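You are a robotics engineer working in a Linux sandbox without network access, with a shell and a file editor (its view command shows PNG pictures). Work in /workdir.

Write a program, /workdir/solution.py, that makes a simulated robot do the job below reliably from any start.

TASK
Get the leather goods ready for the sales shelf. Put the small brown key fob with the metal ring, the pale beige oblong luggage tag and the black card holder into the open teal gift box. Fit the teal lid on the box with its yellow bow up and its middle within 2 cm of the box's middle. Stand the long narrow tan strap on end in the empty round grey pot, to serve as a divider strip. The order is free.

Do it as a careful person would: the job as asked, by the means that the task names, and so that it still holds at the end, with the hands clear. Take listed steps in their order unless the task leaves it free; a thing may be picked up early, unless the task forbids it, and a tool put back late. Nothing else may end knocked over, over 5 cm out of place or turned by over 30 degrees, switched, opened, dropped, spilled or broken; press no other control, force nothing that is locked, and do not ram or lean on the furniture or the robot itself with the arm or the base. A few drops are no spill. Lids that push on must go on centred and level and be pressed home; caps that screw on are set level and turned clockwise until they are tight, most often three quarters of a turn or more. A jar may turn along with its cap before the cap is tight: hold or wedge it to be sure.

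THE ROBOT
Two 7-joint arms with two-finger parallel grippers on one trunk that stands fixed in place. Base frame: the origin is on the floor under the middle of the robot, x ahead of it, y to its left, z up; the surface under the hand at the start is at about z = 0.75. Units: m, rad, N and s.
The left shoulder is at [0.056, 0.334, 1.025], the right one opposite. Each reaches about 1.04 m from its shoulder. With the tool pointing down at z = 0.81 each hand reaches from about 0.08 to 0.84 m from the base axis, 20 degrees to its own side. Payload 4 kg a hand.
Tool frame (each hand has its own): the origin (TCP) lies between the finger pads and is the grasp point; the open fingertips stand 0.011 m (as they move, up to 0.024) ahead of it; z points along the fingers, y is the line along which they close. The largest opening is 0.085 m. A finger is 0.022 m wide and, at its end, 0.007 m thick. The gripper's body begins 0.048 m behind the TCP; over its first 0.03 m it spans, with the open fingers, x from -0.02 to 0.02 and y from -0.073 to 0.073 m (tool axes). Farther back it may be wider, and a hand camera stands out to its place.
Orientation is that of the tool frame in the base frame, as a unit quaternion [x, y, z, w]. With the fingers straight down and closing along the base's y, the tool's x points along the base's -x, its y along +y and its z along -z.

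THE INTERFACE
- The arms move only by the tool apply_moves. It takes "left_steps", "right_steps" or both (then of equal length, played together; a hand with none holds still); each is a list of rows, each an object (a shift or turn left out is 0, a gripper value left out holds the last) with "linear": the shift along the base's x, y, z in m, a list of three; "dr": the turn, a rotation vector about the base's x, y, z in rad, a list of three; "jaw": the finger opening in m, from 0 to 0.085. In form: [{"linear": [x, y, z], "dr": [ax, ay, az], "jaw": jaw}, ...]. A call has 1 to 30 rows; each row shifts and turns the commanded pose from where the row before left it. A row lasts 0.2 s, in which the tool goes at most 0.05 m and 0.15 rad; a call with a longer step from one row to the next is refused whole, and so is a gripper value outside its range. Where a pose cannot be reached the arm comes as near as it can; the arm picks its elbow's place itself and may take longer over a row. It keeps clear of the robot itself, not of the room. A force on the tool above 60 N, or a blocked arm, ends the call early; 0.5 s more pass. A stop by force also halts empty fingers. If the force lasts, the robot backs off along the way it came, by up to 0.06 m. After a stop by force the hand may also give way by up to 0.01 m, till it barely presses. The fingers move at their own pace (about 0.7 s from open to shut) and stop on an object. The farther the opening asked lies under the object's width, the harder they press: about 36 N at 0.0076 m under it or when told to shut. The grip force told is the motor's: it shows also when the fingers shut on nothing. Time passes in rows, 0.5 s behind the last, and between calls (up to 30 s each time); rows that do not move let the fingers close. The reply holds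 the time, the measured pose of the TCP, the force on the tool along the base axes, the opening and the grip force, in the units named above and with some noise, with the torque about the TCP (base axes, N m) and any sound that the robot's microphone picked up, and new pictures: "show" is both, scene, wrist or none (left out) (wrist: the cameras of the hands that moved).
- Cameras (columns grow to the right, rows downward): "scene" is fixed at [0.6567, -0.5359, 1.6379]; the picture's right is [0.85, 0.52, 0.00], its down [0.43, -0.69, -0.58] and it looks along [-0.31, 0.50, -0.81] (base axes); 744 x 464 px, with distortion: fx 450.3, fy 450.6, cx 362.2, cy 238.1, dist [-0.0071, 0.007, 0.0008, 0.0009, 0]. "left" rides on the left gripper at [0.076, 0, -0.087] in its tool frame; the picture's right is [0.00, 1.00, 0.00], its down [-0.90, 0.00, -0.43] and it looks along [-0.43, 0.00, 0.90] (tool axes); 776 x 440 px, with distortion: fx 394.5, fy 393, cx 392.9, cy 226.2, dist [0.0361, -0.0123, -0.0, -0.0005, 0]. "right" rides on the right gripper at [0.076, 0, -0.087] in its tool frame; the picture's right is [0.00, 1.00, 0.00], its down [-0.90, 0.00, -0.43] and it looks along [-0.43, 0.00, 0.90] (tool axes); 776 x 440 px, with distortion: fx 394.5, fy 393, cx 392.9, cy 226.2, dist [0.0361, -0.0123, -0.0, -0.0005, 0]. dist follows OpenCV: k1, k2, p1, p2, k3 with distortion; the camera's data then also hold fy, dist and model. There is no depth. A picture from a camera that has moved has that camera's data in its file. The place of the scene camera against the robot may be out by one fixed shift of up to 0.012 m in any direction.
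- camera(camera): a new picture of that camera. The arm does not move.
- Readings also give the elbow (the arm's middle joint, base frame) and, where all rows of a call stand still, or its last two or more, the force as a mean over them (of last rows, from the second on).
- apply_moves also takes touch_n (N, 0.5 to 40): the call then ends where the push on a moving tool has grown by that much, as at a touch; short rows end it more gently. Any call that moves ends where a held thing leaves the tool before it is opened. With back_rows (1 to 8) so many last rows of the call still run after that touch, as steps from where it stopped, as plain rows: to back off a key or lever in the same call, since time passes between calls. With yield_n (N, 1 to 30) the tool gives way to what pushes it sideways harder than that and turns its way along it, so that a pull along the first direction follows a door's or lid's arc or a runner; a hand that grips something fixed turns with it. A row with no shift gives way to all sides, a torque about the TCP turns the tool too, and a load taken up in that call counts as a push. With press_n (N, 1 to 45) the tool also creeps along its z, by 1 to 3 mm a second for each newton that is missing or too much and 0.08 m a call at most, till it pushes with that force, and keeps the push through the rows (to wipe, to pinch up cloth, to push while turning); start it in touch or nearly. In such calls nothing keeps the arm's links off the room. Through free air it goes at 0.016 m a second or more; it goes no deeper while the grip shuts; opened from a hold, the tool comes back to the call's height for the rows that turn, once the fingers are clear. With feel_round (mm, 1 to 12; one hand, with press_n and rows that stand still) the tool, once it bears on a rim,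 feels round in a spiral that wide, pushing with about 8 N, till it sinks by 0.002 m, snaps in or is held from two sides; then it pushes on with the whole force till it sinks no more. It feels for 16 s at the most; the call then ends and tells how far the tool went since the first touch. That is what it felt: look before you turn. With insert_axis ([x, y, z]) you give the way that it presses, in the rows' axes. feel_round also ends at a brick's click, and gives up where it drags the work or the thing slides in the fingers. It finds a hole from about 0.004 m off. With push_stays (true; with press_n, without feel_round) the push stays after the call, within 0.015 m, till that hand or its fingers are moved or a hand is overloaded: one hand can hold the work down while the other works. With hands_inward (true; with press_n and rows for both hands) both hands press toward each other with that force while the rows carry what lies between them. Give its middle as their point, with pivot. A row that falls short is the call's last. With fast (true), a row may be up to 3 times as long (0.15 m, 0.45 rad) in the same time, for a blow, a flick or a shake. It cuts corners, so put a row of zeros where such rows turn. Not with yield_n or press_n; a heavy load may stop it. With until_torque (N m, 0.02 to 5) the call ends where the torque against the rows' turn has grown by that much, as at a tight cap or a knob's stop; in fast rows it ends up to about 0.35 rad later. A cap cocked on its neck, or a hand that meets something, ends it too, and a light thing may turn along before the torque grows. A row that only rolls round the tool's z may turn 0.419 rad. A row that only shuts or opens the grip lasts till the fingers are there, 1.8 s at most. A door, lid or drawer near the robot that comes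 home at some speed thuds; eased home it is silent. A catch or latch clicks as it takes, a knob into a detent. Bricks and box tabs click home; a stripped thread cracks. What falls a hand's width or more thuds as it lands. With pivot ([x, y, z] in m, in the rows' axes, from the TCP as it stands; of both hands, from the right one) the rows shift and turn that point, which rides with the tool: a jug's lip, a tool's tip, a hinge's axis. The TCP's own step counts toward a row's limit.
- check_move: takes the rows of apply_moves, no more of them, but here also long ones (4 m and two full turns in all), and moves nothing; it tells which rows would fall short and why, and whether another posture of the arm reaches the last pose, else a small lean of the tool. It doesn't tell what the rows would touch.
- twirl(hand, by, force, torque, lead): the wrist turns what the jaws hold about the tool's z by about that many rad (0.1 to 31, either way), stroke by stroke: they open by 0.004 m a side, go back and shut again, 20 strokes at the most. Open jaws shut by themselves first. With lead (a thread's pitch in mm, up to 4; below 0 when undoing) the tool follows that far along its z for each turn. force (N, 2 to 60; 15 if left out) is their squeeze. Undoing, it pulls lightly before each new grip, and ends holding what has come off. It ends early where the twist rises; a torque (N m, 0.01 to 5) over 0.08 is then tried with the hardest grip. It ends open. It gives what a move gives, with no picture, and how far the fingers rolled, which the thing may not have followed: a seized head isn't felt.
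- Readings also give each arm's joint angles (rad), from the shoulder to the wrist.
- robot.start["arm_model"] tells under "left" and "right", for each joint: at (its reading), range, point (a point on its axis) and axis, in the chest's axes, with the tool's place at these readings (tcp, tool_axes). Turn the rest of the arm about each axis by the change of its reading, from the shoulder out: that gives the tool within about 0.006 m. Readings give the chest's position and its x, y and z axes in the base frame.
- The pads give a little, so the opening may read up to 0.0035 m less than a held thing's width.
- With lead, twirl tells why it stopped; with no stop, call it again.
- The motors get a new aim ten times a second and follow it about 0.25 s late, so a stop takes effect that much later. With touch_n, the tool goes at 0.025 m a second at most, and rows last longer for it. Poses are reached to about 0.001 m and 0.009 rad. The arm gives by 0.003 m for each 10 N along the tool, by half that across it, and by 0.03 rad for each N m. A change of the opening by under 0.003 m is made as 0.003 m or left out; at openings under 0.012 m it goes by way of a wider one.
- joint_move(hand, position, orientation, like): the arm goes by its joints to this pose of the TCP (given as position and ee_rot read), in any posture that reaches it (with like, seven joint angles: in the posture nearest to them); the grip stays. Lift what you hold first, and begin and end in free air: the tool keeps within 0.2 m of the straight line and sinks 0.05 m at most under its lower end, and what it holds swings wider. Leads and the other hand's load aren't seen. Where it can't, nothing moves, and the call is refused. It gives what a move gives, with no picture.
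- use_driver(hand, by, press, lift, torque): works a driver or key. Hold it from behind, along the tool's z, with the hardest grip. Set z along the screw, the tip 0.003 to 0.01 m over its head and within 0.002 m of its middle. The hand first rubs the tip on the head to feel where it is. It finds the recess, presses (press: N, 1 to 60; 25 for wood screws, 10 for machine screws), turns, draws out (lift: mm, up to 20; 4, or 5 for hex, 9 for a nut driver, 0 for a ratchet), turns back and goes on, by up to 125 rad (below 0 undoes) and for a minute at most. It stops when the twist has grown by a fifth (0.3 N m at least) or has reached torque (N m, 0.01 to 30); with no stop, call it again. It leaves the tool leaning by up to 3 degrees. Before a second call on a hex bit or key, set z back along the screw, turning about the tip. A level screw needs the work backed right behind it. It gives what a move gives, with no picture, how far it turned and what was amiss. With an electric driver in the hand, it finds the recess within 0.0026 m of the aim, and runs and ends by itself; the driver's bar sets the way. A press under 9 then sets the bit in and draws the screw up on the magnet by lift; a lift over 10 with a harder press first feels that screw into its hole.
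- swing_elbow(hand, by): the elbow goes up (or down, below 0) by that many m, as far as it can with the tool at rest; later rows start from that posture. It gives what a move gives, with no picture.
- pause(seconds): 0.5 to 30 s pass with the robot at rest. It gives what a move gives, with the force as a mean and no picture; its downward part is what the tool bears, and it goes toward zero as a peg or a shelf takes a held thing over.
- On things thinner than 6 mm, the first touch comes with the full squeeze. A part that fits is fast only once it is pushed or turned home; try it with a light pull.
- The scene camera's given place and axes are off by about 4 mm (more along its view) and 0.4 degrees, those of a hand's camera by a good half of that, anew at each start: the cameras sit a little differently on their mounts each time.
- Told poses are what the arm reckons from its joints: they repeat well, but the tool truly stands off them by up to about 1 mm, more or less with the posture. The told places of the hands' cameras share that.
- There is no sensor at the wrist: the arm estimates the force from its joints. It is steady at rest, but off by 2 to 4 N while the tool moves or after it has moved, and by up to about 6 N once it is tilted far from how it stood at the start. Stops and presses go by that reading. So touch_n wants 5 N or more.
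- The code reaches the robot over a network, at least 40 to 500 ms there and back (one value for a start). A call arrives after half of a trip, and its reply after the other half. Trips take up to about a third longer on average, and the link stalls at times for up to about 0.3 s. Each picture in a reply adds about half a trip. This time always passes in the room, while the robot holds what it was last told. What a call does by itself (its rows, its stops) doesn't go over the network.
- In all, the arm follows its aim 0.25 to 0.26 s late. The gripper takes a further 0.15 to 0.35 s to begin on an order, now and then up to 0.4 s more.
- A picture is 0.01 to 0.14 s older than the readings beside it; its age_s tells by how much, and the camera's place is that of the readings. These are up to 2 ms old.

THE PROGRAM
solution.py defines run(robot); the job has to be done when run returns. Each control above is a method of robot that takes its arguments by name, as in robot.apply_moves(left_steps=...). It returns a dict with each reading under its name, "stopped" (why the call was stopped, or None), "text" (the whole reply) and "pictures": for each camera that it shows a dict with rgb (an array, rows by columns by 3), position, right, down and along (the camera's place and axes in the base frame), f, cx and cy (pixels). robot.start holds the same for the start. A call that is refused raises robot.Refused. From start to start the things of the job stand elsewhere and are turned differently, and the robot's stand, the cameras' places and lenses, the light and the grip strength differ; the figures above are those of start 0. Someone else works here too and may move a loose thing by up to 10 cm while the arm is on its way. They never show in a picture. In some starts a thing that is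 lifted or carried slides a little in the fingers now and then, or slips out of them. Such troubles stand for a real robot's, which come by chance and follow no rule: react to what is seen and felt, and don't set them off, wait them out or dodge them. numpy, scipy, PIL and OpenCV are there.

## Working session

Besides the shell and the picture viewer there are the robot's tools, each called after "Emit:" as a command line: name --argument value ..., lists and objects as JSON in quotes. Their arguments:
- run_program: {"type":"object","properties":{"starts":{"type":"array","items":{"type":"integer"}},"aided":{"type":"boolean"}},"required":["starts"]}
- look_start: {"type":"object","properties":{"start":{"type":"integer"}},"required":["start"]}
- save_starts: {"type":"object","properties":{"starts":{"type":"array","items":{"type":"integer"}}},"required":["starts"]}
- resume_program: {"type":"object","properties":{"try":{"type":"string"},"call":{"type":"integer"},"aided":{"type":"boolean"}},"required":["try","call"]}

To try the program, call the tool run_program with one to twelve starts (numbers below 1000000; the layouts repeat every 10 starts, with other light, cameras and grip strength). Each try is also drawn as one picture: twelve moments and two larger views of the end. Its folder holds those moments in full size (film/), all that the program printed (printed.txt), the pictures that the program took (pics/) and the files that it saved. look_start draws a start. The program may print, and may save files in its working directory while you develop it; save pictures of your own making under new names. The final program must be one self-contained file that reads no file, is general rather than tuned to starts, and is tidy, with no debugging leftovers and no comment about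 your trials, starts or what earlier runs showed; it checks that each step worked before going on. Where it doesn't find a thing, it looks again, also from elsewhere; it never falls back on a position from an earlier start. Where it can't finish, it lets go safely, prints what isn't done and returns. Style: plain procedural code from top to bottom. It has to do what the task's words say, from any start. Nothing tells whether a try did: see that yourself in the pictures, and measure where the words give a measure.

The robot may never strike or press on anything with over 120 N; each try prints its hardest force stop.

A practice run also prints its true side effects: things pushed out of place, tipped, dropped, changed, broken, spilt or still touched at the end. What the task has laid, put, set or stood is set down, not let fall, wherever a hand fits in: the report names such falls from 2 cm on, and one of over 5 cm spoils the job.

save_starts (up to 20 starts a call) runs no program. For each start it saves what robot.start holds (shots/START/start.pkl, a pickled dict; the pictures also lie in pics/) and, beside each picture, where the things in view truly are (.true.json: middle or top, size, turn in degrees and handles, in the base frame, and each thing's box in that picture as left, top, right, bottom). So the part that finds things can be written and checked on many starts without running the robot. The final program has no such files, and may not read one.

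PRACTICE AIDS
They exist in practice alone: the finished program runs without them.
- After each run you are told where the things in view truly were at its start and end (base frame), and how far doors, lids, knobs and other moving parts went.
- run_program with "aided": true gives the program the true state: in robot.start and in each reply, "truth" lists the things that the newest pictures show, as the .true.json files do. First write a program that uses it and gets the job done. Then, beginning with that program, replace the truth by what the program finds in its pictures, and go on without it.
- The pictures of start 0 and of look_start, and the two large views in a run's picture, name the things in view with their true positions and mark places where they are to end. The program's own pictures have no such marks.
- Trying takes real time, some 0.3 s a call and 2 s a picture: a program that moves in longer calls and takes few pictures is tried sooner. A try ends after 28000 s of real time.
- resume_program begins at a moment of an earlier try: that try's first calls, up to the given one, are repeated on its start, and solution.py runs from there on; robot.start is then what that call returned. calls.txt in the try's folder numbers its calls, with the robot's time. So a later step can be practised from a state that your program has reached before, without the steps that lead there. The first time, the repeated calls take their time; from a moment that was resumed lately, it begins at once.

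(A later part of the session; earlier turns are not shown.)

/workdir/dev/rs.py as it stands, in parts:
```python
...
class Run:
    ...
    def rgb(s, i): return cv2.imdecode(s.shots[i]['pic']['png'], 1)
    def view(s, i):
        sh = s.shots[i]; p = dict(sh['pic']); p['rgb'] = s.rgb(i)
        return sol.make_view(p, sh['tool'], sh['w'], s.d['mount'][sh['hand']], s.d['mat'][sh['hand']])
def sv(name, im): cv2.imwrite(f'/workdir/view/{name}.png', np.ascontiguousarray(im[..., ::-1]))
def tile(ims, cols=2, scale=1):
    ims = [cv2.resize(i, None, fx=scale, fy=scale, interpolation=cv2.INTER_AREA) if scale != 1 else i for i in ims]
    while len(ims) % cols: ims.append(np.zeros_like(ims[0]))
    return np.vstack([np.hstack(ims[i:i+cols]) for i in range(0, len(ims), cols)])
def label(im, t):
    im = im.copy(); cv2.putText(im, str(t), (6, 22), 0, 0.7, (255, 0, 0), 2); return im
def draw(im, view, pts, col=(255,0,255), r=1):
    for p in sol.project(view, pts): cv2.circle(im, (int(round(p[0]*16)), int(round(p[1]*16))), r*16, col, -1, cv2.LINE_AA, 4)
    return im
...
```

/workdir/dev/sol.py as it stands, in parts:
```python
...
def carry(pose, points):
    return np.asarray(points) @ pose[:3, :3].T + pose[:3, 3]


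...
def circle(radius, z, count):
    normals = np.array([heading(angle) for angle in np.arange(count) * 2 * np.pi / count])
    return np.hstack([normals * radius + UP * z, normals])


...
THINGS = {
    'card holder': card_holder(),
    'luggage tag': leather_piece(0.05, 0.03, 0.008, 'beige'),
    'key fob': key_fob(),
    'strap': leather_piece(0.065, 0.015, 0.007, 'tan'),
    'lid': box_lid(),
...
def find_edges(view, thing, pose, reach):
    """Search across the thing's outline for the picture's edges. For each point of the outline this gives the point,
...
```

Emit:
run_program --starts '[0,1,2,3,4,5,6,7,8,9]' --aided true

```text
start 0: the program ran to its end; ended at 475 s after 256 calls; force stops 0; side effects: none; picture: runs/016_start0/film.png
truly, at the start (base frame, m): leather key fob middle [0.583, 0.253, 0.753], turned -170.0 degrees; gift box top [0.482, 0.11, 0.754], turned -161.0 degrees; leather luggage tag middle [0.448, -0.125, 0.751], turned 32.0 degrees; plain card holder middle [0.461, 0.365, 0.753], turned 125.0 degrees; box lid middle [0.645, -0.113, 0.776], turned -92.0 degrees; gift box middle [0.482, 0.11, 0.798], turned -161.0 degrees; leather strap middle [0.505, -0.003, 0.751], turned 85.0 degrees; brush pot top [0.492, -0.356, 0.754], turned -87.0 degrees; brush pot middle [0.492, -0.356, 0.792], turned -87.0 degrees
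truly, at the end (base frame, m): leather key fob middle [0.486, 0.119, 0.765], turned -115.0 degrees; gift box top [0.482, 0.11, 0.754], turned -161.0 degrees; leather luggage tag middle [0.486, 0.123, 0.76], turned 71.0 degrees; plain card holder middle [0.479, 0.105, 0.757], turned 156.0 degrees; box lid middle [0.481, 0.11, 0.847], turned -70.0 degrees; gift box middle [0.482, 0.11, 0.798], turned -161.0 degrees; leather strap middle [0.507, -0.343, 0.818], turned 132.0 degrees; brush pot top [0.492, -0.356, 0.754], turned -87.0 degrees; brush pot middle [0.492, -0.356, 0.792], turned -87.0 degrees
truly, parts that move: rivet press lever turns from 0 (shut) to 55 (open) degrees: -0 at the start, -0 to -0 on the way, -0 at the end; rivet press ram slides from 0 (shut) to 26 (open) mm: -0 at the start, -0 to -0 on the way, -0 at the end; hot stamp ram slides from 0 (shut) to 26 (open) mm: -0 at the start, -0 to -0 on the way, -0 at the end; hot stamp lever turns from 0 (shut) to 55 (open) degrees: -0 at the start, -0 to -0 on the way, -0 at the end; hot stamp switch turns from -12 (shut) to 12 (open) degrees: -12 at the start, -12 to -12 on the way, -12 at the end
The goods are in the closed box and the strap stands in the pot.

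start 1: the program ran to its end; ended at 1330 s after 785 calls; force stops 0; side effects: none; picture: runs/016_start1/film.png
truly, at the start (base frame, m): leather key fob middle [0.391, 0.277, 0.753], turned 133.0 degrees; gift box top [0.52, 0.077, 0.754], turned 3.0 degrees; leather luggage tag middle [0.503, -0.256, 0.751], turned -151.0 degrees; plain card holder middle [0.352, 0.38, 0.753], turned 3.0 degrees; box lid middle [0.548, -0.129, 0.776], turned -10.0 degrees; gift box middle [0.52, 0.077, 0.798], turned 3.0 degrees; leather strap middle [0.381, -0.004, 0.751], turned -54.0 degrees; brush pot top [0.442, -0.331, 0.754], turned -12.0 degrees; brush pot middle [0.442, -0.331, 0.792], turned -12.0 degrees; rivet press lever middle [0.778, 0.334, 1.039], turned to -0.0 degrees (shut 0.0, open 55.0); rivet press ram middle [0.74, 0.3, 0.895], slid to -0.0 (shut 0.0, open 0.026)
truly, at the end (base frame, m): leather key fob middle [0.511, 0.068, 0.762], turned 47.0 degrees; gift box top [0.52, 0.077, 0.754], turned 3.0 degrees; leather luggage tag middle [0.498, -0.065, 0.781], turned -91.0 degrees; plain card holder middle [0.515, 0.082, 0.757], turned 47.0 degrees; box lid middle [0.55, -0.128, 0.776], turned -10.0 degrees; gift box middle [0.52, 0.077, 0.798], turned 3.0 degrees; leather strap middle [0.436, -0.314, 0.817], turned -162.0 degrees; brush pot top [0.442, -0.331, 0.754], turned -12.0 degrees; brush pot middle [0.442, -0.331, 0.792], turned -12.0 degrees; rivet press lever middle [0.778, 0.334, 1.039], turned to -0.0 degrees (shut 0.0, open 55.0); rivet press ram middle [0.74, 0.3, 0.895], slid to -0.0 (shut 0.0, open 0.026); nylon mallet middle [0.693, 0.413, 0.77], turned -1.0 degrees
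truly, parts that move: rivet press lever turns from 0 (shut) to 55 (open) degrees: -0 at the start, -0 to -0 on the way, -0 at the end; rivet press ram slides from 0 (shut) to 26 (open) mm: -0 at the start, -0 to -0 on the way, -0 at the end
Not done: luggage tag, lid

start 2: the program ran to its end; ended at 908 s after 471 calls; force stops 0; side effects: none; picture: runs/016_start2/film.png
truly, at the start (base frame, m): leather key fob middle [0.387, 0.355, 0.753], turned 179.0 degrees; gift box top [0.59, 0.1, 0.754], turned 90.0 degrees; leather luggage tag middle [0.434, -0.137, 0.751], turned -45.0 degrees; plain card holder middle [0.523, 0.244, 0.753], turned -88.0 degrees; box lid middle [0.612, -0.141, 0.776], turned 179.0 degrees; gift box middle [0.59, 0.1, 0.798], turned 90.0 degrees; leather strap middle [0.402, 0.027, 0.751], turned -10.0 degrees; brush pot top [0.457, -0.386, 0.754], turned -147.0 degrees; brush pot middle [0.457, -0.386, 0.792], turned -147.0 degrees; brown whisker middle [0.688, 0.204, 0.756], turned -62.0 degrees; brown whisker middle [0.694, 0.155, 0.756], turned 74.0 degrees; brown nose middle [0.701, 0.181, 0.755], turned 96.0 degrees; brown cat holder middle [0.694, 0.18, 0.753], turned 96.0 degrees; rivet press ram middle [0.79, 0.3, 0.895], slid to -0.0 (shut 0.0, open 0.026); rivet press lever middle [0.828, 0.334, 1.039], turned to -0.0 degrees (shut 0.0, open 55.0); crooked brown whisker middle [0.709, 0.209, 0.756], turned 144.0 degrees
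truly, at the end (base frame, m): box lid middle [0.591, 0.111, 0.847], turned -179.0 degrees; gift box middle [0.591, 0.11, 0.798], turned 91.0 degrees; leather strap middle [0.465, -0.369, 0.817], turned -24.0 degrees; brush pot top [0.457, -0.386, 0.754], turned -147.0 degrees; brush pot middle [0.457, -0.386, 0.792], turned -147.0 degrees
truly, parts that move: rivet press ram slides from 0 (shut) to 26 (open) mm: -0 at the start, -0 to -0 on the way, -0 at the end; rivet press lever turns from 0 (shut) to 55 (open) degrees: -0 at the start, -0 to -0 on the way, -0 at the end
Not done: strap

start 3: the program ran to its end; ended at 1020 s after 563 calls; force stops 0; side effects: none; picture: runs/016_start3/film.png
truly, at the start (base frame, m): leather key fob middle [0.365, 0.418, 0.753], turned 142.0 degrees; gift box top [0.54, 0.15, 0.754], turned 90.0 degrees; leather luggage tag middle [0.372, -0.369, 0.751], turned -63.0 degrees; plain card holder middle [0.413, 0.268, 0.753], turned 84.0 degrees; box lid middle [0.452, -0.074, 0.776], turned 14.0 degrees; gift box middle [0.54, 0.15, 0.798], turned 90.0 degrees; leather strap middle [0.348, -0.026, 0.751], turned 158.0 degrees; brush pot top [0.7, -0.2, 0.754], turned 50.0 degrees; rivet press lever middle [0.778, 0.384, 1.039], turned to -0.0 degrees (shut 0.0, open 55.0); rivet press ram middle [0.74, 0.35, 0.895], slid to -0.0 (shut 0.0, open 0.026)
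truly, at the end (base frame, m): box lid middle [0.54, 0.149, 0.847], turned 0.0 degrees; gift box middle [0.54, 0.15, 0.798], turned 90.0 degrees; leather strap middle [0.406, -0.028, 0.751], turned 157.0 degrees; brush pot top [0.7, -0.2, 0.754], turned 50.0 degrees; rivet press lever middle [0.778, 0.384, 1.039], turned to -0.0 degrees (shut 0.0, open 55.0); rivet press ram middle [0.74, 0.35, 0.895], slid to -0.0 (shut 0.0, open 0.026)
truly, parts that move: rivet press lever turns from 0 (shut) to 55 (open) degrees: -0 at the start, -0 to -0 on the way, -0 at the end; rivet press ram slides from 0 (shut) to 26 (open) mm: -0 at the start, -0 to -0 on the way, -0 at the end
Not done: strap

start 4: the program ran to its end; ended at 648 s after 407 calls; force stops 0; side effects: none; picture: runs/016_start4/film.png
truly, at the start (base frame, m): leather key fob middle [0.429, 0.302, 0.753], turned -93.0 degrees; gift box top [0.402, -0.028, 0.754], turned 12.0 degrees; leather luggage tag middle [0.522, -0.145, 0.751], turned -140.0 degrees; plain card holder middle [0.351, 0.177, 0.753], turned -163.0 degrees; box lid middle [0.507, -0.305, 0.776], turned 4.0 degrees; gift box middle [0.402, -0.028, 0.798], turned 12.0 degrees; leather strap middle [0.31, -0.159, 0.751], turned 75.0 degrees; brush pot top [0.377, -0.283, 0.754], turned 0.0 degrees; rivet press lever middle [0.728, 0.284, 1.039], turned to -0.0 degrees (shut 0.0, open 55.0); rivet press ram middle [0.69, 0.25, 0.895], slid to -0.0 (shut 0.0, open 0.026); brush pot middle [0.377, -0.283, 0.792], turned 0.0 degrees; brown whisker middle [0.588, 0.155, 0.756], turned -62.0 degrees; brown whisker middle [0.594, 0.105, 0.756], turned 74.0 degrees; brown nose middle [0.601, 0.131, 0.755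], turned 96.0 degrees; brown cat holder middle [0.593, 0.13, 0.753], turned 96.0 degrees; crooked brown whisker middle [0.609, 0.159, 0.756], turned 144.0 degrees
truly, at the end (base frame, m): leather key fob middle [0.4, -0.032, 0.766], turned -123.0 degrees; gift box top [0.392, -0.042, 0.754], turned 12.0 degrees; leather luggage tag middle [0.394, -0.042, 0.761], turned -123.0 degrees; plain card holder middle [0.399, -0.045, 0.757], turned -121.0 degrees; box lid middle [0.392, -0.043, 0.847], turned 12.0 degrees; gift box middle [0.392, -0.042, 0.798], turned 12.0 degrees; leather strap middle [0.365, -0.267, 0.819], turned 40.0 degrees; brush pot top [0.377, -0.283, 0.754], turned 0.0 degrees; brush pot middle [0.377, -0.283, 0.792], turned 0.0 degrees; rivet press ram middle [0.69, 0.25, 0.895], slid to -0.0 (shut 0.0, open 0.026); hot stamp press middle [0.672, 0.485, 0.862], turned 90.0 degrees; nylon mallet middle [0.643, 0.364, 0.77], turned -1.0 degrees; hot stamp ram middle [0.7, 0.485, 0.872], slid to -0.0 (shut 0.0, open 0.026)
truly, parts that move: rivet press lever turns from 0 (shut) to 55 (open) degrees: -0 at the start, -0 to -0 on the way, -0 at the end; rivet press ram slides from 0 (shut) to 26 (open) mm: -0 at the start, -0 to -0 on the way, -0 at the end; hot stamp ram slides from 0 (shut) to 26 (open) mm: -0 at the start, -0 to -0 on the way, -0 at the end
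The goods are in the closed box and the strap stands in the pot.

start 5: the program ran to its end; ended at 1316 s after 838 calls; force stops 0; side effects: none; picture: runs/016_start5/film.png
truly, at the start (base frame, m): leather key fob middle [0.528, 0.438, 0.753], turned -65.0 degrees; gift box top [0.54, 0.1, 0.754], turned 90.0 degrees; leather luggage tag middle [0.452, -0.377, 0.751], turned -155.0 degrees; plain card holder middle [0.431, 0.335, 0.753], turned -86.0 degrees; box lid middle [0.433, -0.219, 0.776], turned -154.0 degrees; gift box middle [0.54, 0.1, 0.798], turned 90.0 degrees; leather strap middle [0.408, 0.155, 0.751], turned 20.0 degrees; brush pot middle [0.537, -0.367, 0.792], turned -84.0 degrees; rivet press lever middle [0.778, 0.334, 1.039], turned to -0.0 degrees (shut 0.0, open 55.0); rivet press ram middle [0.74, 0.3, 0.895], slid to -0.0 (shut 0.0, open 0.026)
truly, at the end (base frame, m): leather key fob middle [0.537, 0.215, 0.753], turned -94.0 degrees; box lid middle [0.506, 0.092, 0.848], turned -85.0 degrees; gift box middle [0.506, 0.092, 0.8], turned 95.0 degrees; leather strap middle [0.406, 0.159, 0.752], turned 20.0 degrees; brush pot middle [0.537, -0.367, 0.792], turned -84.0 degrees; rivet press lever middle [0.778, 0.334, 1.039], turned to -0.0 degrees (shut 0.0, open 55.0); rivet press ram middle [0.74, 0.3, 0.895], slid to -0.0 (shut 0.0, open 0.026); nylon mallet middle [0.693, 0.414, 0.77], turned -1.0 degrees
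truly, parts that move: rivet press lever turns from 0 (shut) to 55 (open) degrees: -0 at the start, -0 to -0 on the way, -0 at the end; rivet press ram slides from 0 (shut) to 26 (open) mm: -0 at the start, -0 to -0 on the way, -0 at the end; hot stamp ram slides from 0 (shut) to 26 (open) mm: -0 at the start, -0 to -0 on the way, -0 at the end
Not done: key fob, strap

start 6: the program ran to its end; ended at 1609 s after 986 calls; force stops 0; side effects: none; picture: runs/016_start6/film.png
truly, at the start (base frame, m): leather key fob middle [0.459, 0.438, 0.753], turned 176.0 degrees; gift box top [0.54, 0.1, 0.754], turned 90.0 degrees; leather luggage tag middle [0.424, -0.359, 0.751], turned -116.0 degrees; plain card holder middle [0.369, 0.162, 0.753], turned 52.0 degrees; box lid middle [0.53, -0.124, 0.776], turned -174.0 degrees; gift box middle [0.54, 0.1, 0.798], turned 90.0 degrees; leather strap middle [0.368, -0.12, 0.751], turned -81.0 degrees; brush pot top [0.73, -0.232, 0.754], turned -107.0 degrees; rivet press lever middle [0.778, 0.334, 1.039], turned to -0.0 degrees (shut 0.0, open 55.0); rivet press ram middle [0.74, 0.3, 0.895], slid to -0.0 (shut 0.0, open 0.026); brown whisker middle [0.638, 0.205, 0.756], turned -62.0 degrees; brown whisker middle [0.644, 0.155, 0.756], turned 74.0 degrees; brown nose middle [0.651, 0.181, 0.755], turned 96.0 degrees; brown cat holder middle [0.643, 0.18, 0.753], turned 96.0 degrees; crooked brown whisker middle [0.659, 0.209, 0.756], turned 144.0 degrees; brown whisker middle [0.663, 0.157, 0.756], turned -62.0 degrees
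truly, at the end (base frame, m): leather key fob middle [0.549, 0.085, 0.765], turned 135.0 degrees; gift box top [0.541, 0.095, 0.754], turned 90.0 degrees; leather luggage tag middle [0.541, 0.095, 0.761], turned -135.0 degrees; plain card holder middle [0.538, 0.1, 0.757], turned 46.0 degrees; box lid middle [0.533, -0.114, 0.776], turned -154.0 degrees; gift box middle [0.541, 0.095, 0.798], turned 90.0 degrees; leather strap middle [0.38, -0.172, 0.751], turned -78.0 degrees; brush pot top [0.73, -0.232, 0.754], turned -107.0 degrees; rivet press lever middle [0.778, 0.334, 1.039], turned to -0.0 degrees (shut 0.0, open 55.0); rivet press ram middle [0.74, 0.3, 0.895], slid to -0.0 (shut 0.0, open 0.026); nylon mallet middle [0.693, 0.414, 0.77], turned -1.0 degrees
truly, parts that move: rivet press lever turns from 0 (shut) to 55 (open) degrees: -0 at the start, -0 to -0 on the way, -0 at the end; rivet press ram slides from 0 (shut) to 26 (open) mm: -0 at the start, -0 to -0 on the way, -0 at the end
Not done: lid, strap

start 7: the program ran to its end; ended at 617 s after 373 calls; force stops 0; side effects: none; picture: runs/016_start7/film.png
truly, at the start (base frame, m): leather key fob middle [0.581, 0.233, 0.753], turned -30.0 degrees; gift box top [0.59, 0.1, 0.754], turned 90.0 degrees; leather luggage tag middle [0.576, -0.4, 0.751], turned 101.0 degrees; plain card holder middle [0.417, 0.386, 0.753], turned 37.0 degrees; box lid middle [0.685, -0.242, 0.776], turned 175.0 degrees; gift box middle [0.59, 0.1, 0.798], turned 90.0 degrees; leather strap middle [0.435, -0.058, 0.751], turned -10.0 degrees; brush pot top [0.433, -0.318, 0.754], turned -129.0 degrees; brush pot middle [0.433, -0.318, 0.792], turned -129.0 degrees; rivet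 press lever middle [0.828, 0.334, 1.039], turned to -0.0 degrees (shut 0.0, open 55.0)
truly, at the end (base frame, m): leather key fob middle [0.581, 0.233, 0.753], turned -30.0 degrees; gift box top [0.59, 0.101, 0.754], turned 90.0 degrees; leather luggage tag middle [0.572, 0.04, 0.848], turned 118.0 degrees; plain card holder middle [0.586, 0.105, 0.757], turned 28.0 degrees; box lid middle [0.685, -0.242, 0.776], turned 175.0 degrees; gift box middle [0.59, 0.101, 0.798], turned 90.0 degrees; leather strap middle [0.441, -0.302, 0.817], turned -28.0 degrees; brush pot top [0.433, -0.318, 0.754], turned -129.0 degrees; brush pot middle [0.433, -0.318, 0.792], turned -129.0 degrees
truly, parts that move: rivet press lever turns from 0 (shut) to 55 (open) degrees: -0 at the start, -0 to -0 on the way, -0 at the end; rivet press ram slides from 0 (shut) to 26 (open) mm: -0 at the start, -0 to -0 on the way, -0 at the end
Not done: luggage tag, key fob, lid, strap

start 8: the program ran to its end; ended at 413 s after 248 calls; force stops 0; side effects: none; picture: runs/016_start8/film.png
truly, at the start (base frame, m): leather key fob middle [0.443, 0.379, 0.753], turned 62.0 degrees; gift box top [0.328, 0.048, 0.754], turned 16.0 degrees; leather luggage tag middle [0.483, -0.307, 0.751], turned 66.0 degrees; plain card holder middle [0.329, 0.264, 0.753], turned 149.0 degrees; box lid middle [0.518, -0.011, 0.776], turned -32.0 degrees; gift box middle [0.328, 0.048, 0.798], turned 16.0 degrees; leather strap middle [0.322, -0.155, 0.751], turned 80.0 degrees; brush pot top [0.596, -0.218, 0.754], turned 146.0 degrees; brush pot middle [0.596, -0.218, 0.792], turned 146.0 degrees; rivet press lever middle [0.728, 0.334, 1.039], turned to -0.0 degrees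 (shut 0.0, open 55.0); leather patch middle [0.687, -0.104, 0.756], turned 105.0 degrees; leather patch middle [0.687, -0.105, 0.754], turned 106.0 degrees
truly, at the end (base frame, m): leather key fob middle [0.323, 0.037, 0.766], turned 61.0 degrees; gift box top [0.329, 0.048, 0.754], turned 16.0 degrees; leather luggage tag middle [0.329, 0.048, 0.762], turned 61.0 degrees; plain card holder middle [0.332, 0.039, 0.756], turned 176.0 degrees; box lid middle [0.33, 0.049, 0.847], turned -74.0 degrees; gift box middle [0.329, 0.048, 0.798], turned 16.0 degrees; leather strap middle [0.6, -0.238, 0.818], turned 13.0 degrees; brush pot top [0.596, -0.218, 0.754], turned 146.0 degrees; rivet press lever middle [0.728, 0.334, 1.039], turned to -0.0 degrees (shut 0.0, open 55.0); rivet press ram middle [0.69, 0.3, 0.895], slid to -0.0 (shut 0.0, open 0.026); nylon mallet middle [0.643, 0.413, 0.77], turned -1.0 degrees; brush pot middle [0.596, -0.218, 0.792], turned 146.0 degrees; hot stamp press middle [0.672, 0.535, 0.862], turned 90.0 degrees; brown whisker middle [0.588, 0.204, 0.756], turned -62.0 degrees
truly, parts that move: rivet press lever turns from 0 (shut) to 55 (open) degrees: -0 at the start, -0 to -0 on the way, -0 at the end; rivet press ram slides from 0 (shut) to 26 (open) mm: -0 at the start, -0 to -0 on the way, -0 at the end; hot stamp ram slides from 0 (shut) to 26 (open) mm: -0 at the start, -0 to -0 on the way, -0 at the end
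Not done: card holder

start 9: the program ran to its end; ended at 476 s after 283 calls; force stops 0; side effects: none; picture: runs/016_start9/film.png
truly, at the start (base frame, m): leather key fob middle [0.393, 0.31, 0.753], turned -132.0 degrees; gift box top [0.59, 0.15, 0.754], turned 90.0 degrees; leather luggage tag middle [0.392, -0.376, 0.751], turned 38.0 degrees; plain card holder middle [0.41, 0.185, 0.753], turned -54.0 degrees; box lid middle [0.558, -0.055, 0.776], turned -4.0 degrees; gift box middle [0.59, 0.15, 0.798], turned 90.0 degrees; leather strap middle [0.44, 0.071, 0.751], turned 98.0 degrees; brush pot middle [0.597, -0.3, 0.792], turned 61.0 degrees; rivet press ram middle [0.79, 0.35, 0.895], slid to -0.0 (shut 0.0, open 0.026); rivet press lever middle [0.828, 0.384, 1.039], turned to -0.0 degrees (shut 0.0, open 55.0); brown whisker middle [0.688, 0.255, 0.756], turned -62.0 degrees; brown whisker middle [0.694, 0.205, 0.756], turned 74.0 degrees; brown nose middle [0.701, 0.231, 0.755], turned 96.0 degrees; brown cat holder middle [0.693, 0.23, 0.753], turned 96.0 degrees; crooked brown whisker middle [0.709, 0.259, 0.756], turned 144.0 degrees; brown whisker middle [0.713, 0.207, 0.756], turned -62.0 degrees
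truly, at the end (base frame, m): box lid middle [0.59, 0.15, 0.847], turned 0.0 degrees; gift box middle [0.59, 0.15, 0.798], turned 90.0 degrees; leather strap middle [0.598, -0.28, 0.818], turned -5.0 degrees; brush pot middle [0.597, -0.3, 0.792], turned 61.0 degrees
truly, parts that move: rivet press ram slides from 0 (shut) to 26 (open) mm: -0 at the start, -0 to -0 on the way, -0 at the end; rivet press lever turns from 0 (shut) to 55 (open) degrees: -0 at the start, -0 to -0 on the way, -0 at the end
Not done: strap
```

```bash
cd /workdir; python dev/ev.py 016 560
```

```text
0 76:holder+ 79:LOST[0.8818] 79:back no 98:holder? 129:holder+ OK 180:tag+ 184:LOST[0.8844] 184:back OK 216:fob+ OK 264:lid+ OK 302:slide 321:strap? 349:strap? 362:strap? 392:strap+ 394:LOST[0.8088] 394:back 414:strap? 444:strap+ OK
1 46:slide 62:holder? 85:holder+ no 116:slide 116:holder? OK 126:slide 144:tag? 166:tag+ 170:LOST[0.884] 170:back no 185:search-tag 238:tag? 246:search-tag 300:tag? 307:search-tag 358:tag? 364:search-tag 417:tag? 424:search-tag 477:tag? 484:search-tag 536:tag? 543:search-tag 595:tag? 603:search-tag 657:tag? 665:search-tag 719:tag? 726:search-tag 780:tag? 787:search-tag 840:tag? 848:search-tag 902:tag? 923:fob+ 925:LOST[0.8901] 925:back 939:fob? 965:fob+ OK 1007:lid? 1028:lid? 1049:lid? 1070:lid? 1092:lid? 1113:lid? 1134:lid? 1153:lid? 1173:lid? 1193:lid? 1
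2 83:holder+ no 117:slide 117:holder? OK 149:tag+ OK 203:fob+ 208:shifted 208:back 257:fob+ 263:shifted 263:back 313:fob+ OK 368:lid+ 386:short 387:short 389:short 406:short 407:short 425:short 476:short 477:back 523:lid+ 540:short 557:short 558:short 574:short 575:short 577:short 594:short 595:short 611:short 613:short 617:search-(left) 651:back 696:lid+ OK 755:strap+ no 790:search-pot 848:search-pot
3 76:holder+ OK 127:tag+ OK 181:fob+ 186:shifted 186:back 233:fob+ 239:shifted 239:back 286:fob+ OK 337:lid+ OK 399:strap+ noroute 399:back 442:strap+ noroute 442:back 490:strap+ noroute 490:back 544:strap+ noroute 544:back 576:slide 595:strap? 628:strap+ noroute 628:back 671:strap+ noroute 671:back 717:strap+ noroute 717:back 772:strap+ noroute 772:back 804:slide 823:strap? 857:strap+ noroute 857:back 916:strap+ noroute 916:back 945:slide 965:strap? 1000:strap+ noroute 1000:back
4 63:holder? 69:holder? 90:holder+ OK 136:tag+ 138:LOST[0.8836] 138:back 169:tag+ OK 215:fob+ OK 262:lid+ 267:shifted 267:back 303:lid+ 340:shifted 340:back 381:lid+ 386:search-(left) 444:shifted 444:back 483:lid? 505:lid? 526:lid? 547:lid? 569:lid+ OK 625:strap+ OK
5 59:holder+ OK 85:slide 101:tag? 122:tag+ OK 161:fob? 185:fob+ 189:LOST[0.8903] 189:back no 202:search-fob 219:fob? no 246:fob? no 270:fob? no 294:fob? no 318:fob? no 340:fob? no 364:fob? no 389:fob? no 413:fob? no 435:fob? no 459:fob? no 483:fob? no 505:lid+ 510:search-(left) 526:search-(left) 542:search-(left) 558:search-(left) 575:search-(left) 624:search-(left) 631:back 677:lid+ 743:back 777:lid+ 845:back 879:lid+ 884:search-(left) 931:shifted 931:back 968:lid+ 973:search-(left) 1011:search-(left) 1025:LOST[1.034] 1026:back no 1052:lid+ 1069:search-(r
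6 55:short 59:holder+ OK 103:tag+ OK 154:fob+ OK 196:lid+ 200:shifted 200:back 240:lid+ 244:shifted 244:back 283:lid+ 287:shifted 287:back 326:lid+ 331:search-(left) 361:search-(left) 377:search-(left) 394:search-(left) 410:search-(left) 440:search-(left) 456:search-(left) 465:back 516:lid+ 520:shifted 520:back 559:lid+ 563:shifted 563:back 602:lid+ 618:search-(left) 647:search-(left) 662:search-(left) 677:search-(left) 693:search-(left) 708:search-(left) 723:search-(left) 731:back 779:lid+ 796:search-(left) 812:search-(left) 827:search-(left) 844:search-(
7 69:holder+ 78:LOST[0.8713] 82:back no 99:slide 99:holder? OK 127:tag+ 131:LOST[0.8841] 131:back 142:tag? 168:tag+ 171:LOST[0.8846] 171:back no 184:tag? no 194:slide 214:tag? 241:tag+ 244:LOST[0.8831] 244:back 250:search-box no 299:search-box 353:search-box 408:search-box 488:strap+ no 516:search-pot 566:search-pot
8 62:holder+ 66:shifted 66:back 68:LOST[0.96] 81:search-holder 134:holder? 134:search-holder 213:tag+ OK 259:fob+ OK 303:lid+ OK 380:strap+ OK
9 64:holder+ OK relay 114:back 125:tag? 151:tag+ OK 199:fob+ 203:shifted 203:back 248:fob+ OK 295:lid+ OK 347:strap+ no 377:search-pot 425:search-pot
```

```bash
cd /workdir
awk '$1>=196 && $1<=365' runs/016_start6/log.txt | cut -c1-230 | grep -v "^.\{6\} *sight\|choose_grasp" | head -60
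```

```text
  196   = take  lid box -> right
  196   > bring
  196    path right 14 rows [0.53 -0.12 0.99 -2.89 0] [0.57 -0.01 0.99 -2.94 0] [0.53 0.1 0.99 -2.99 0] .. [0.53 0.1 0.99 -2.99 0]
  199    off [0.1 -0.3 -1.1]
  199   < bring -> [0.5396 0.0992 0.8748 -2.988 0.0008 0.0059]
  200   shot 24 right [0.5276 0.0972 0.991 -2.988 0.0008 0.0059] off [-0.1 -0.1 0.2] w 0.018 J [0.7 0.9 -0.1 0.7 0 1.6 -0.6] TRUE lid [0.528, 0.097, 0.963] y-178 t0
  200   fit lid (P(0.5270 0.0988 0.9375|1.8 0.4 -5.6) 0.957 0.6458)
  200   = in_fingers  lid P(0.0003 0.0000 0.0538|8.9 0.0 179.7) -> None
  200   > put_back  right
  214    = lower  right [0.5295 -0.1238 0.8044 -2.889 0 0] 0.004 -> -0.0002517
  218   < put_back -> None
  218  < close_box -> False
  218  > close_box 
  225   shot 25 right [0.5293 -0.1238 0.9893 -2.896 0 0] off [-0.6 -0.5 -0.7] w 0.0852 J [0.3 0.5 -0.1 1.3 0 1.3 -0.2] TRUE lid [0.53, -0.123, 0.776] y-173 t0
  236   = lower  right [0.5298 -0.1234 0.8016 -2.86 0 0] 0.006 -> -0.0002419
  237   shot 26 right [0.5299 -0.1229 0.8015 -2.86 0 0] off [0.1 0.5 0.1] w 0.0405 J [0.4 0.8 -0.1 1.6 0.1 0.8 -0.2]
  237   fit lid (P(0.5293 -0.1233 0.7500|7.5 -0.0 -0.0) 0.5764 0.6875)
  240   = take  lid box -> right
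  240   > bring
  240    path right 14 rows [0.53 -0.12 0.99 -2.86 0] [0.57 -0.01 0.99 -2.92 0] [0.53 0.1 0.99 -2.99 0] .. [0.53 0.1 0.99 -2.99 0]
  243    off [0.6 -0.9 -0.5]
  243   < bring -> [0.5408 0.0995 0.8746 -2.985 0.0006 0.004]
  244   shot 27 right [0.5291 0.0974 0.9904 -2.985 0.0006 0.004] off [0.1 -0.2 -0.2] w 0.018 J [0.7 0.9 -0.1 0.7 0 1.6 -0.6] TRUE lid [0.529, 0.098, 0.963] y-178 t0
  244   fit lid (P(0.5280 0.0992 0.9371|1.9 0.5 -5.2) 0.9462 0.6458)
  244   = in_fingers  lid P(-0.0010 0.0000 0.0536|9.1 0.0 179.8) -> None
  244   > put_back  right
  258    = lower  right [0.5299 -0.1229 0.8043 -2.86 0 0] 0.004 -> -0.0006517
  262   < put_back -> None
  262  < close_box -> False
  262  > close_box 
  269   shot 28 right [0.5287 -0.1229 0.9893 -2.867 0 0] off [0.3 -0 -0.7] w 0.0852 J [0.4 0.5 0 1.3 -0 1.3 -0.1] TRUE lid [0.53, -0.123, 0.776] y-171 t0
  279   = lower  right [0.5291 -0.1227 0.8016 -2.83 0 0] 0.006 -> -0.0002417
  280   shot 29 right [0.529 -0.1229 0.8015 -2.83 0 0] off [-0.1 -0.2 0.1] w 0.0408 J [0.4 0.8 -0 1.6 -0 0.8 -0.1]
  280   fit lid (P(0.5289 -0.1227 0.7500|9.2 -0.0 -0.0) 0.6148 0.6875)
  283   = take  lid box -> right
  283   > bring
  283    path right 14 rows [0.53 -0.12 0.99 -2.83 0] [0.57 -0.01 0.99 -2.91 -0] [0.53 0.1 0.99 -2.99 -0] .. [0.53 0.1 0.99 -2.99 -0]
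  286    off [0.1 0.3 -0.2]
  286   < bring -> [0.5403 0.0991 0.8746 -2.991 -0.0004 0.0102]
  287   shot 30 right [0.5283 0.0975 0.9907 -2.991 -0.0004 0.0102] off [-0.2 0.2 0.1] w 0.018 J [0.7 0.9 0 0.7 -0 1.6 -0.6] TRUE lid [0.529, 0.098, 0.963] y-178 t0
  287   fit lid (P(0.5284 0.0994 0.9376|2.1 0.4 -5.7) 0.957 0.6458)
  287   = in_fingers  lid P(-0.0004 0.0000 0.0536|8.7 0.1 179.4) -> None
  287   > put_back  right
  301    = lower  right [0.529 -0.1229 0.8043 -2.83 0 0] 0.004 -> -0.0006517
  305   < put_back -> None
  305  < close_box -> False
  305  > close_box 
  312   shot 31 right [0.5275 -0.1228 0.9897 -2.832 0 0] off [-0.7 -0.5 -0.3] w 0.0852 J [0.4 0.5 -0 1.3 0 1.3 -0.1] TRUE lid [0.53, -0.122, 0.776] y-169 t0
  322   = lower  right [0.5292 -0.1221 0.8016 -2.796 0 0] 0.006 -> 5.805e-05
  323   shot 32 right [0.53 -0.122 0.8016 -2.796 0 0] off [0.8 0.1 -0.1] w 0.0405 J [0.4 0.8 -0 1.6 0 0.8 -0.1]
  323   fit lid (P(0.5288 -0.1222 0.7507|11.3 0.0 0.0) 0.5767 0.6875)
  326   = take  lid box -> right
  326   > bring
  326    path right 14 rows [0.53 -0.12 0.99 -2.8 0] [0.57 -0.01 0.99 -2.89 -0] [0.53 0.1 0.99 -2.99 -0] .. [0.53 0.1 0.99 -2.99 -0]
  330    off [0.1 -0.5 -0.7]
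  330   < bring -> [0.5409 0.0993 0.8744 -2.99 -0.0049 0.007]
  331   shot 33 right [0.5283 0.0975 0.99 -2.99 -0.0049 0.007] off [-0.7 -0 -0.4] w 0.018 J [0.7 0.9 0 0.7 -0 1.6 -0.6] TRUE lid [0.528, 0.098, 0.962] y-179 t0
  331   fit lid (P(0.5274 0.0993 0.9364|1.7 0.3 -4.9) 0.957 0.6458)
  331   = in_fingers  lid P(-0.0007 0.0000 0.0534|8.8 0.3 179.6) -> P(-0.0003 -0.0014 0.0536|7.1 0.1 174.6)
  331   fit box (P(0.5395 0.1007 0.7500|0.1 -0.0 -0.0) 0.5833 0.2687)
```

```bash
cd /workdir/dev; python - <<'E'
from rs import *
ims=[]
def edges(im,v,name,pose,reach):
    e,t,a,pm,vis,f=find_edges(v,THINGS[name],pose,reach)
    draw(im,v,carry(pose,e),(255,0,255),1)
    for p in t[f]: cv2.circle(im,(int(p[0]),int(p[1])),1,(255,255,0),-1)
for run,i in (('016_start6',24),('016_start0',None),('016_start4',None),('016_start5',None)):
    r=Run(run)
    if i is None: i=next(k for k,s in enumerate(r.shots) if s['load'].get('name')=='lid')
    v=r.view(i); sh=r.shots[i]; im=r.rgb(i).copy()
    edges(im,v,'lid',v['tool']@sh['load']['held'],.005); edges(im,v,'box',sh['where']['box'],.005)
    ims.append(label(im,f'{run[4:]}/{i} t{sh["T"]["lid"]["tilt"]}'))
sv('s',tile(ims,2))
E
```

```text
(no output)
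```

View /workdir/view/s.png

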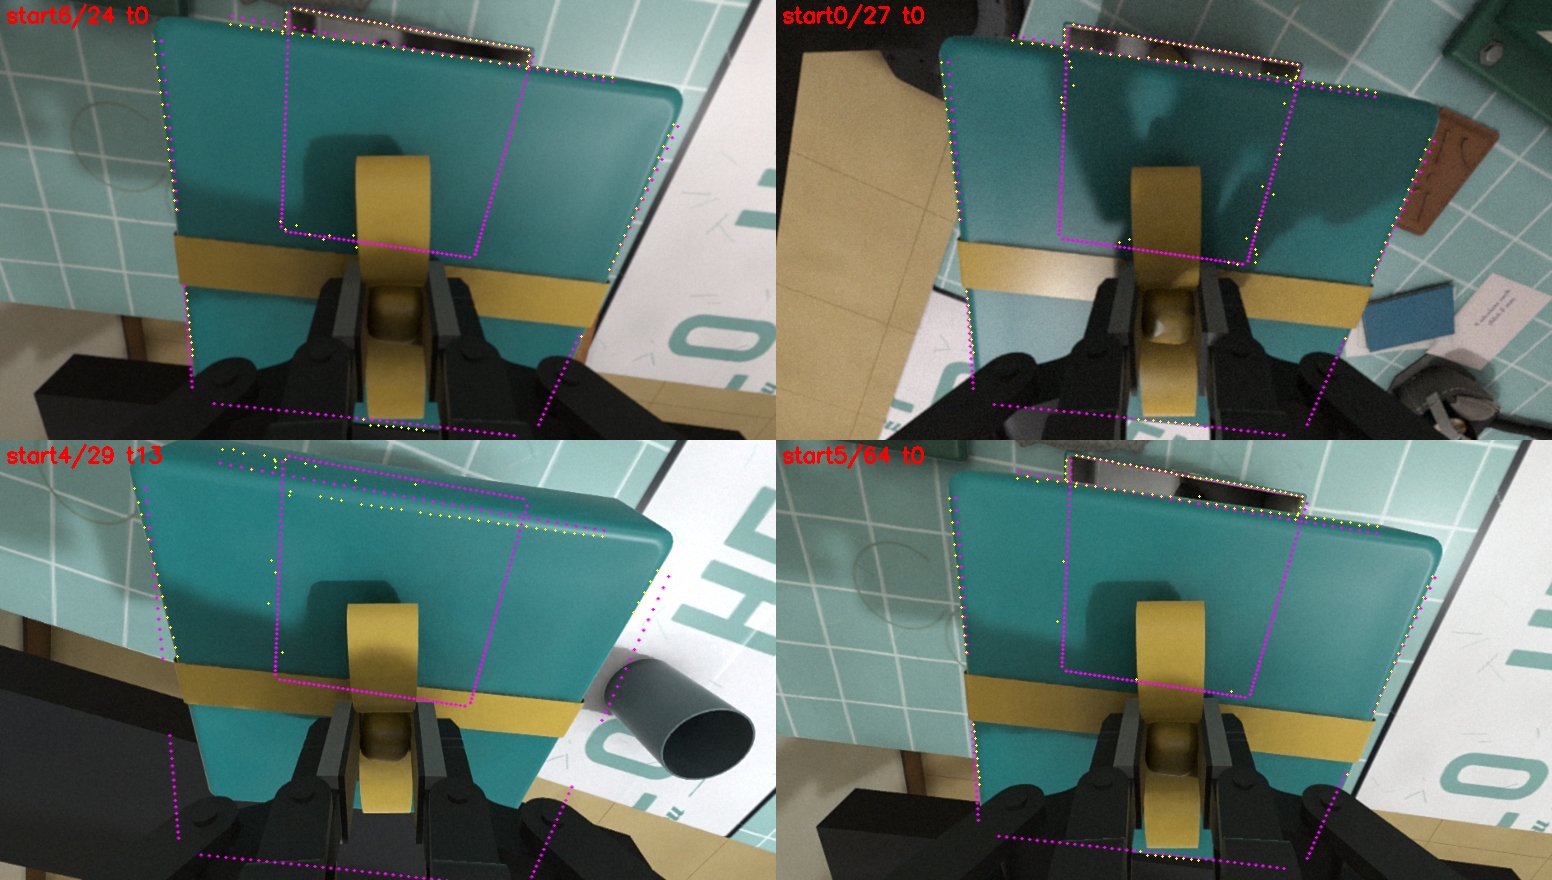

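```bash
cd /workdir; f(){ awk -v a=$2 -v b=$3 '$1>=a && $1<=b' runs/016_start$1/log.txt | cut -c1-${4:-250} | grep -v "choose_grasp"; echo; }; f 2 368 390 420; f 3 399 399; f 5 189 246 200; f 2 203 208; grep -h "TRUE box" runs/016_start[245]/log.txt | sed 's/shot.*TRUE box/box/' | cut -c1-60
```

```text
  368   = take  lid box -> right
  368   > bring
  368    path right 15 rows [0.61 -0.14 0.99 -3 -0] [0.6 -0.08 0.99 -3 0] [0.57 0.09 0.99 -2.99 0] .. [0.57 0.09 0.99 -2.99 0]
  372    off [0.6 -0.6 0]
  372   < bring -> [0.5901 0.101 0.8743 -2.985 0.0017 -0.0041]
  374   shot 32 right [0.5683 0.091 0.9899 -2.985 0.0017 -0.0041] off [0.1 0.1 -0.4] w 0.0179 J [0.7 1 0.1 0.5 -0.1 1.7 -0.5] TRUE lid [0.568, 0.091, 0.963] y-178 t0
  374   fit lid (P(0.5684 0.0895 0.9395|1.7 0.1 5.0) 0.8745 0.6389)
  374   = in_fingers  lid P(-0.0005 0.0000 0.0533|8.8 -0.1 -179.8) -> P(-0.0002 0.0012 0.0504|7.1 -0.3 -174.7)
  374   fit box (P(0.5910 0.1000 0.7500|-0.0 -0.0 -0.0) 0.7692 0.25)
  386   = move  right [0.5908 0.1058 0.96 -3.018 -0.0068 -0.0923] -> False SHORT right hand out of reach, approached as far as the arm can: row 3 (row 3: joint 4 at its end (1 is at the shoulder); short by 0.006 m and 0.0 rad) right joints allow a turn about the tool's z of: [2.443, -3.491][-0.419, 0.026, -0.332, 1.597, 0.01, 1.517, 2.028][0.723, 1.251, 0.159, 0.04, -0.079, 1.906, -0.569] [0.5897 0.1048 0.9343 -3.019
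  387   = move  right [0.5897 0.1048 0.96 -3.019 -0.0036 -0.092] -> False SHORT right hand out of reach, approached as far as the arm can: row 1 (row 1: joint 4 at its end (1 is at the shoulder); short by 0.005 m and 0.0 rad) right joints allow a turn about the tool's z of: [2.443, -3.491][-0.419, 0.026, -0.332, 1.597, 0.01, 1.517, 2.028][0.724, 1.239, 0.215, 0.038, -0.131, 1.915, -0.567] [0.5888 0.1045 0.9423 -3.019
  389   = move  right [0.5888 0.1045 0.96 -3.019 0.0005 -0.0902] -> False SHORT right hand out of reach, approached as far as the arm can: row 1 (row 1: joint 4 at its end (1 is at the shoulder); short by 0.01 m and 0.0 rad) right joints allow a turn about the tool's z of: [2.443, -3.491][-0.419, 0.026, -0.332, 1.597, 0.01, 1.517, 2.028][0.721, 1.236, 0.216, 0.019, -0.136, 1.932, -0.569] [0.5878 0.1033 0.9493 -3.019 

  399   = take  strap pot -> right
  399   > bring
  399    = in_reach  right ([0.3651 0.0164 0.9132 -1.955 -0.26 -0] [0.4546 0.0051 0.9132 -1.891 -0.26 -0] [0.723 -0.0289 0.9132 -1.7 -0.26 0] [0.721 -0.0444 0.9518 -1.7 0.1034 0]) -> False
  399    = in_reach  right ([0.3651 0.0164 0.9132 -1.955 -0.26 -0] [0.6643 -0.0729 0.9132 -1.989 -0.26 -0] [0.7727 -0.0433 0.9132 -2 -0.26 0] [0.7662 -0.0575 0.9518 -2 0.1034 0]) -> False
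  399    = in_reach  right ([0.3651 0.0164 0.9132 -1.955 -0.26 -0] [0.4909 -0.0275 0.9132 -2.191 -0.26 -0] [0.8684 -0.1593 0.9132 -2.9 -0.26 0] [0.8533 -0.163 0.9518 -2.9 0.1034 0]) -> False
  399    = in_reach  right ([0.3651 0.0164 0.9132 -1.955 -0.26 -0] [0.4831 -0.0643 0.9132 -2.416 -0.26 -0] [0.8371 -0.3064 0.9132 -3.8 -0.26 0] [0.8247 -0.2969 0.9518 -3.8 0.1034 0]) -> False
  399    = in_reach  right ([0.3651 0.0164 0.9132 -1.955 -0.26 -0] [0.7196 -0.2177 0.9132 -3.564 -0.26 -0] [0.7996 -0.342 0.9132 -4.1 -0.26 0] [0.7907 -0.3293 0.9518 -4.1 0.1034 0]) -> False
  399    = in_reach  right ([0.3651 0.0164 0.9132 -1.955 -0.26 -0] [0.4894 -0.053 0.9132 -2.341 -0.26 -0] [0.8623 -0.2613 0.9132 -3.5 -0.26 0] [0.8477 -0.2558 0.9518 -3.5 0.1034 0]) -> False
  399    = in_reach  right ([0.3651 0.0164 0.9132 -1.955 -0.26 -0] [0.4921 -0.0404 0.9132 -2.266 -0.26 -0] [0.8731 -0.2108 0.9132 -3.2 -0.26 0] [0.8575 -0.2098 0.9518 -3.2 0.1034 0]) -> False
  399    = in_reach  right ([0.3651 0.0164 0.9132 -1.955 -0.26 -0] [0.7164 -0.123 0.9132 -2.439 -0.26 -0] [0.8488 -0.1115 0.9132 -2.6 -0.26 0] [0.8354 -0.1195 0.9518 -2.6 0.1034 0]) -> False
  399    = in_reach  right ([0.3651 0.0164 0.9132 -1.955 -0.26 -0] [0.5819 -0.0718 0.9132 -2.128 -0.26 -0] [0.8159 -0.0716 0.9132 -2.3 -0.26 0] [0.8055 -0.0833 0.9518 -2.3 0.1034 0]) -> False
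  399   < bring -> None
  399   > put_back  right

  189    = move  left [0.5391 0.099 0.8908 3.926 0 0] -> False STOP stopped in row 14 (left hand): the held thing left the tool; the commanded pose is now the measured one [0.5307 0.1413 0.8903 4.082 
  189    off [-8.4 42.3 -0.5]
  189   < bring -> None
  189   > put_back  left
  191   < put_back -> None
  194   shot 22 left [0.5389 0.099 0.9901 4.082 0 0] off [-0.2 0 0.1] w 0.0851 J [0.5 0.6 0 1.3 -0 1.3 -1.4] TRUE key fob [0.537, 0.215, 0.753] y-94 t0
  194   sight box (P(0.5396 0.0980 0.7500|-0.2 -0.0 0.0) 0.9535)
  194   = lies_in_box  key fob -> False
  194  < pack -> False
  194  > pack  key fob
  202   shot 23 left [0.5307 0.141 0.9896 0.6197 0 0] off [-0.2 -0.8 -0.4] w 0.0851 J [0.1 0.6 -0.4 1.3 0.2 1.3 2]
  202   sight box (P(0.5387 0.0983 0.7500|89.9 0.0 0.0) 0.8519)
  202   > search  key fob
  206    shot 24 left [0.3797 0.0501 1.15 0 0 0] off [-0.3 0.1 -0.2] w 0.0847 J [0.3 0.3 -0.7 1.2 0.2 1.7 2.2]
  208    shot 25 left [0.56 0.0201 1.1 0 0 0] off [0 0.1 0] w 0.0851 J [0.4 0.8 -0.6 0.6 0.4 1.8 2.4]
  215    shot 26 left [0.5211 0.02 1.101 3.142 0 0] off [1.1 0 0.5] w 0.0851 J [0.6 0.6 0 0.8 -0 1.7 -0.6]
  219    shot 27 left [0.4602 0.2991 1.119 1.571 0 0] off [0.2 -0.9 -0.5] w 0.0851 J [-0.1 0.2 -0.2 1.4 0 1.5 1.4]
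  219    sight key fob (P(0.5363 0.2030 0.7500|87.4 0.0 0.0) 0.54)
  219   < search -> True
  219   = take  key fob box -> None
  223   shot 28 left [0.5384 0.0992 0.9905 1.571 0 0] off [-0.3 0.9 0.5] w 0.0851 J [0.3 0.6 -0.3 1.2 0.1 1.3 1]
  223   sight box (P(0.5391 0.0972 0.7500|-0.1 0.0 0.0) 0.9454)
  223   = lies_in_box  key fob -> False
  223  < pack -> False
  223  > pack  key fob
  231   shot 29 left [0.536 0.2029 0.9896 1.526 0 0] off [-0.3 -0.1 -0.4] w 0.0847 J [0.1 0.5 -0.2 1.4 0.1 1.3 1.3]
  231   sight key fob (P(0.5363 0.2042 0.7500|87.1 0.0 -0.0) 0.7115)
  242   = lower  left [0.5366 0.2088 0.7748 1.521 0.2 0] 0.006 -> 0.0005508
  243   shot 30 left [0.5365 0.2081 0.7754 1.521 0.2 0] off [-0.1 -0.7 0] w 0.0363 J [-0.1 0.8 -0.3 1.7 0 0.6 1.5]
  243   fit key fob (P(0.5360 0.2028 0.7500|85.9 0.0 0.0) 0.1522 1)
  246   = take  key fob box -> None

  203   = take  key fob box -> left
  203   > bring
  203    path left 16 rows [0.37 0.36 0.89 3.12 0] [0.43 0.29 0.89 2.93 0] [0.59 0.1 0.89 2.36 0] .. [0.59 0.1 0.89 2.36 0]
  207    off [0.5 -0.1 -1.1]
  207   < bring -> [0.5898 0.1008 0.7778 2.36 0 0]
  208   shot 22 left [0.5903 0.1013 0.8905 2.36 0 0] off [0.5 0.5 -0.3] w 0.0224 J [0.2 0.8 -0.4 1.2 0.3 1.2 0.2] TRUE key fob [0.6, 0.092, 0.87] y136 t0
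  208   fit key fob (P(0.5919 0.1018 0.8669|-49.8 -0.1 -0.3) 0.3333 0.6304)
  208   = in_fingers  key fob P(0.0007 0.0000 0.0236|0.9 -0.1 179.9) -> None
  208   > put_back  left

    0  box [0.59, 0.1, 0.798] y90 t0 TRUE pot [0.457, -0.386
  448   box [0.589, 0.102, 0.798] y90 t0
  563   box [0.59, 0.105, 0.798] y91 t0
  599   box [0.589, 0.107, 0.798] y91 t0
  722   box [0.591, 0.11, 0.798] y91 t0
    0  box [0.402, -0.028, 0.798] y12 t0 TRUE pot [0.377, -0
  340   box [0.392, -0.04, 0.798] y11 t0
  600   box [0.392, -0.042, 0.798] y12 t0
    0  box [0.54, 0.1, 0.798] y90 t0 TRUE pot [0.537, -0.367
  602   box [0.539, 0.098, 0.798] y90 t0
  624   box [0.526, 0.096, 0.798] y92 t0
  717   box [0.524, 0.095, 0.798] y93 t0
  812   box [0.524, 0.093, 0.798] y92 t0
  824   box [0.522, 0.092, 0.798] y92 t0
  931   box [0.502, 0.088, 0.901] y94 t0
  955   box [0.504, 0.088, 0.8] y95 t1
 1000   box [0.506, 0.09, 0.8] y94 t1
 1069   box [0.505, 0.092, 0.8] y95 t1
```

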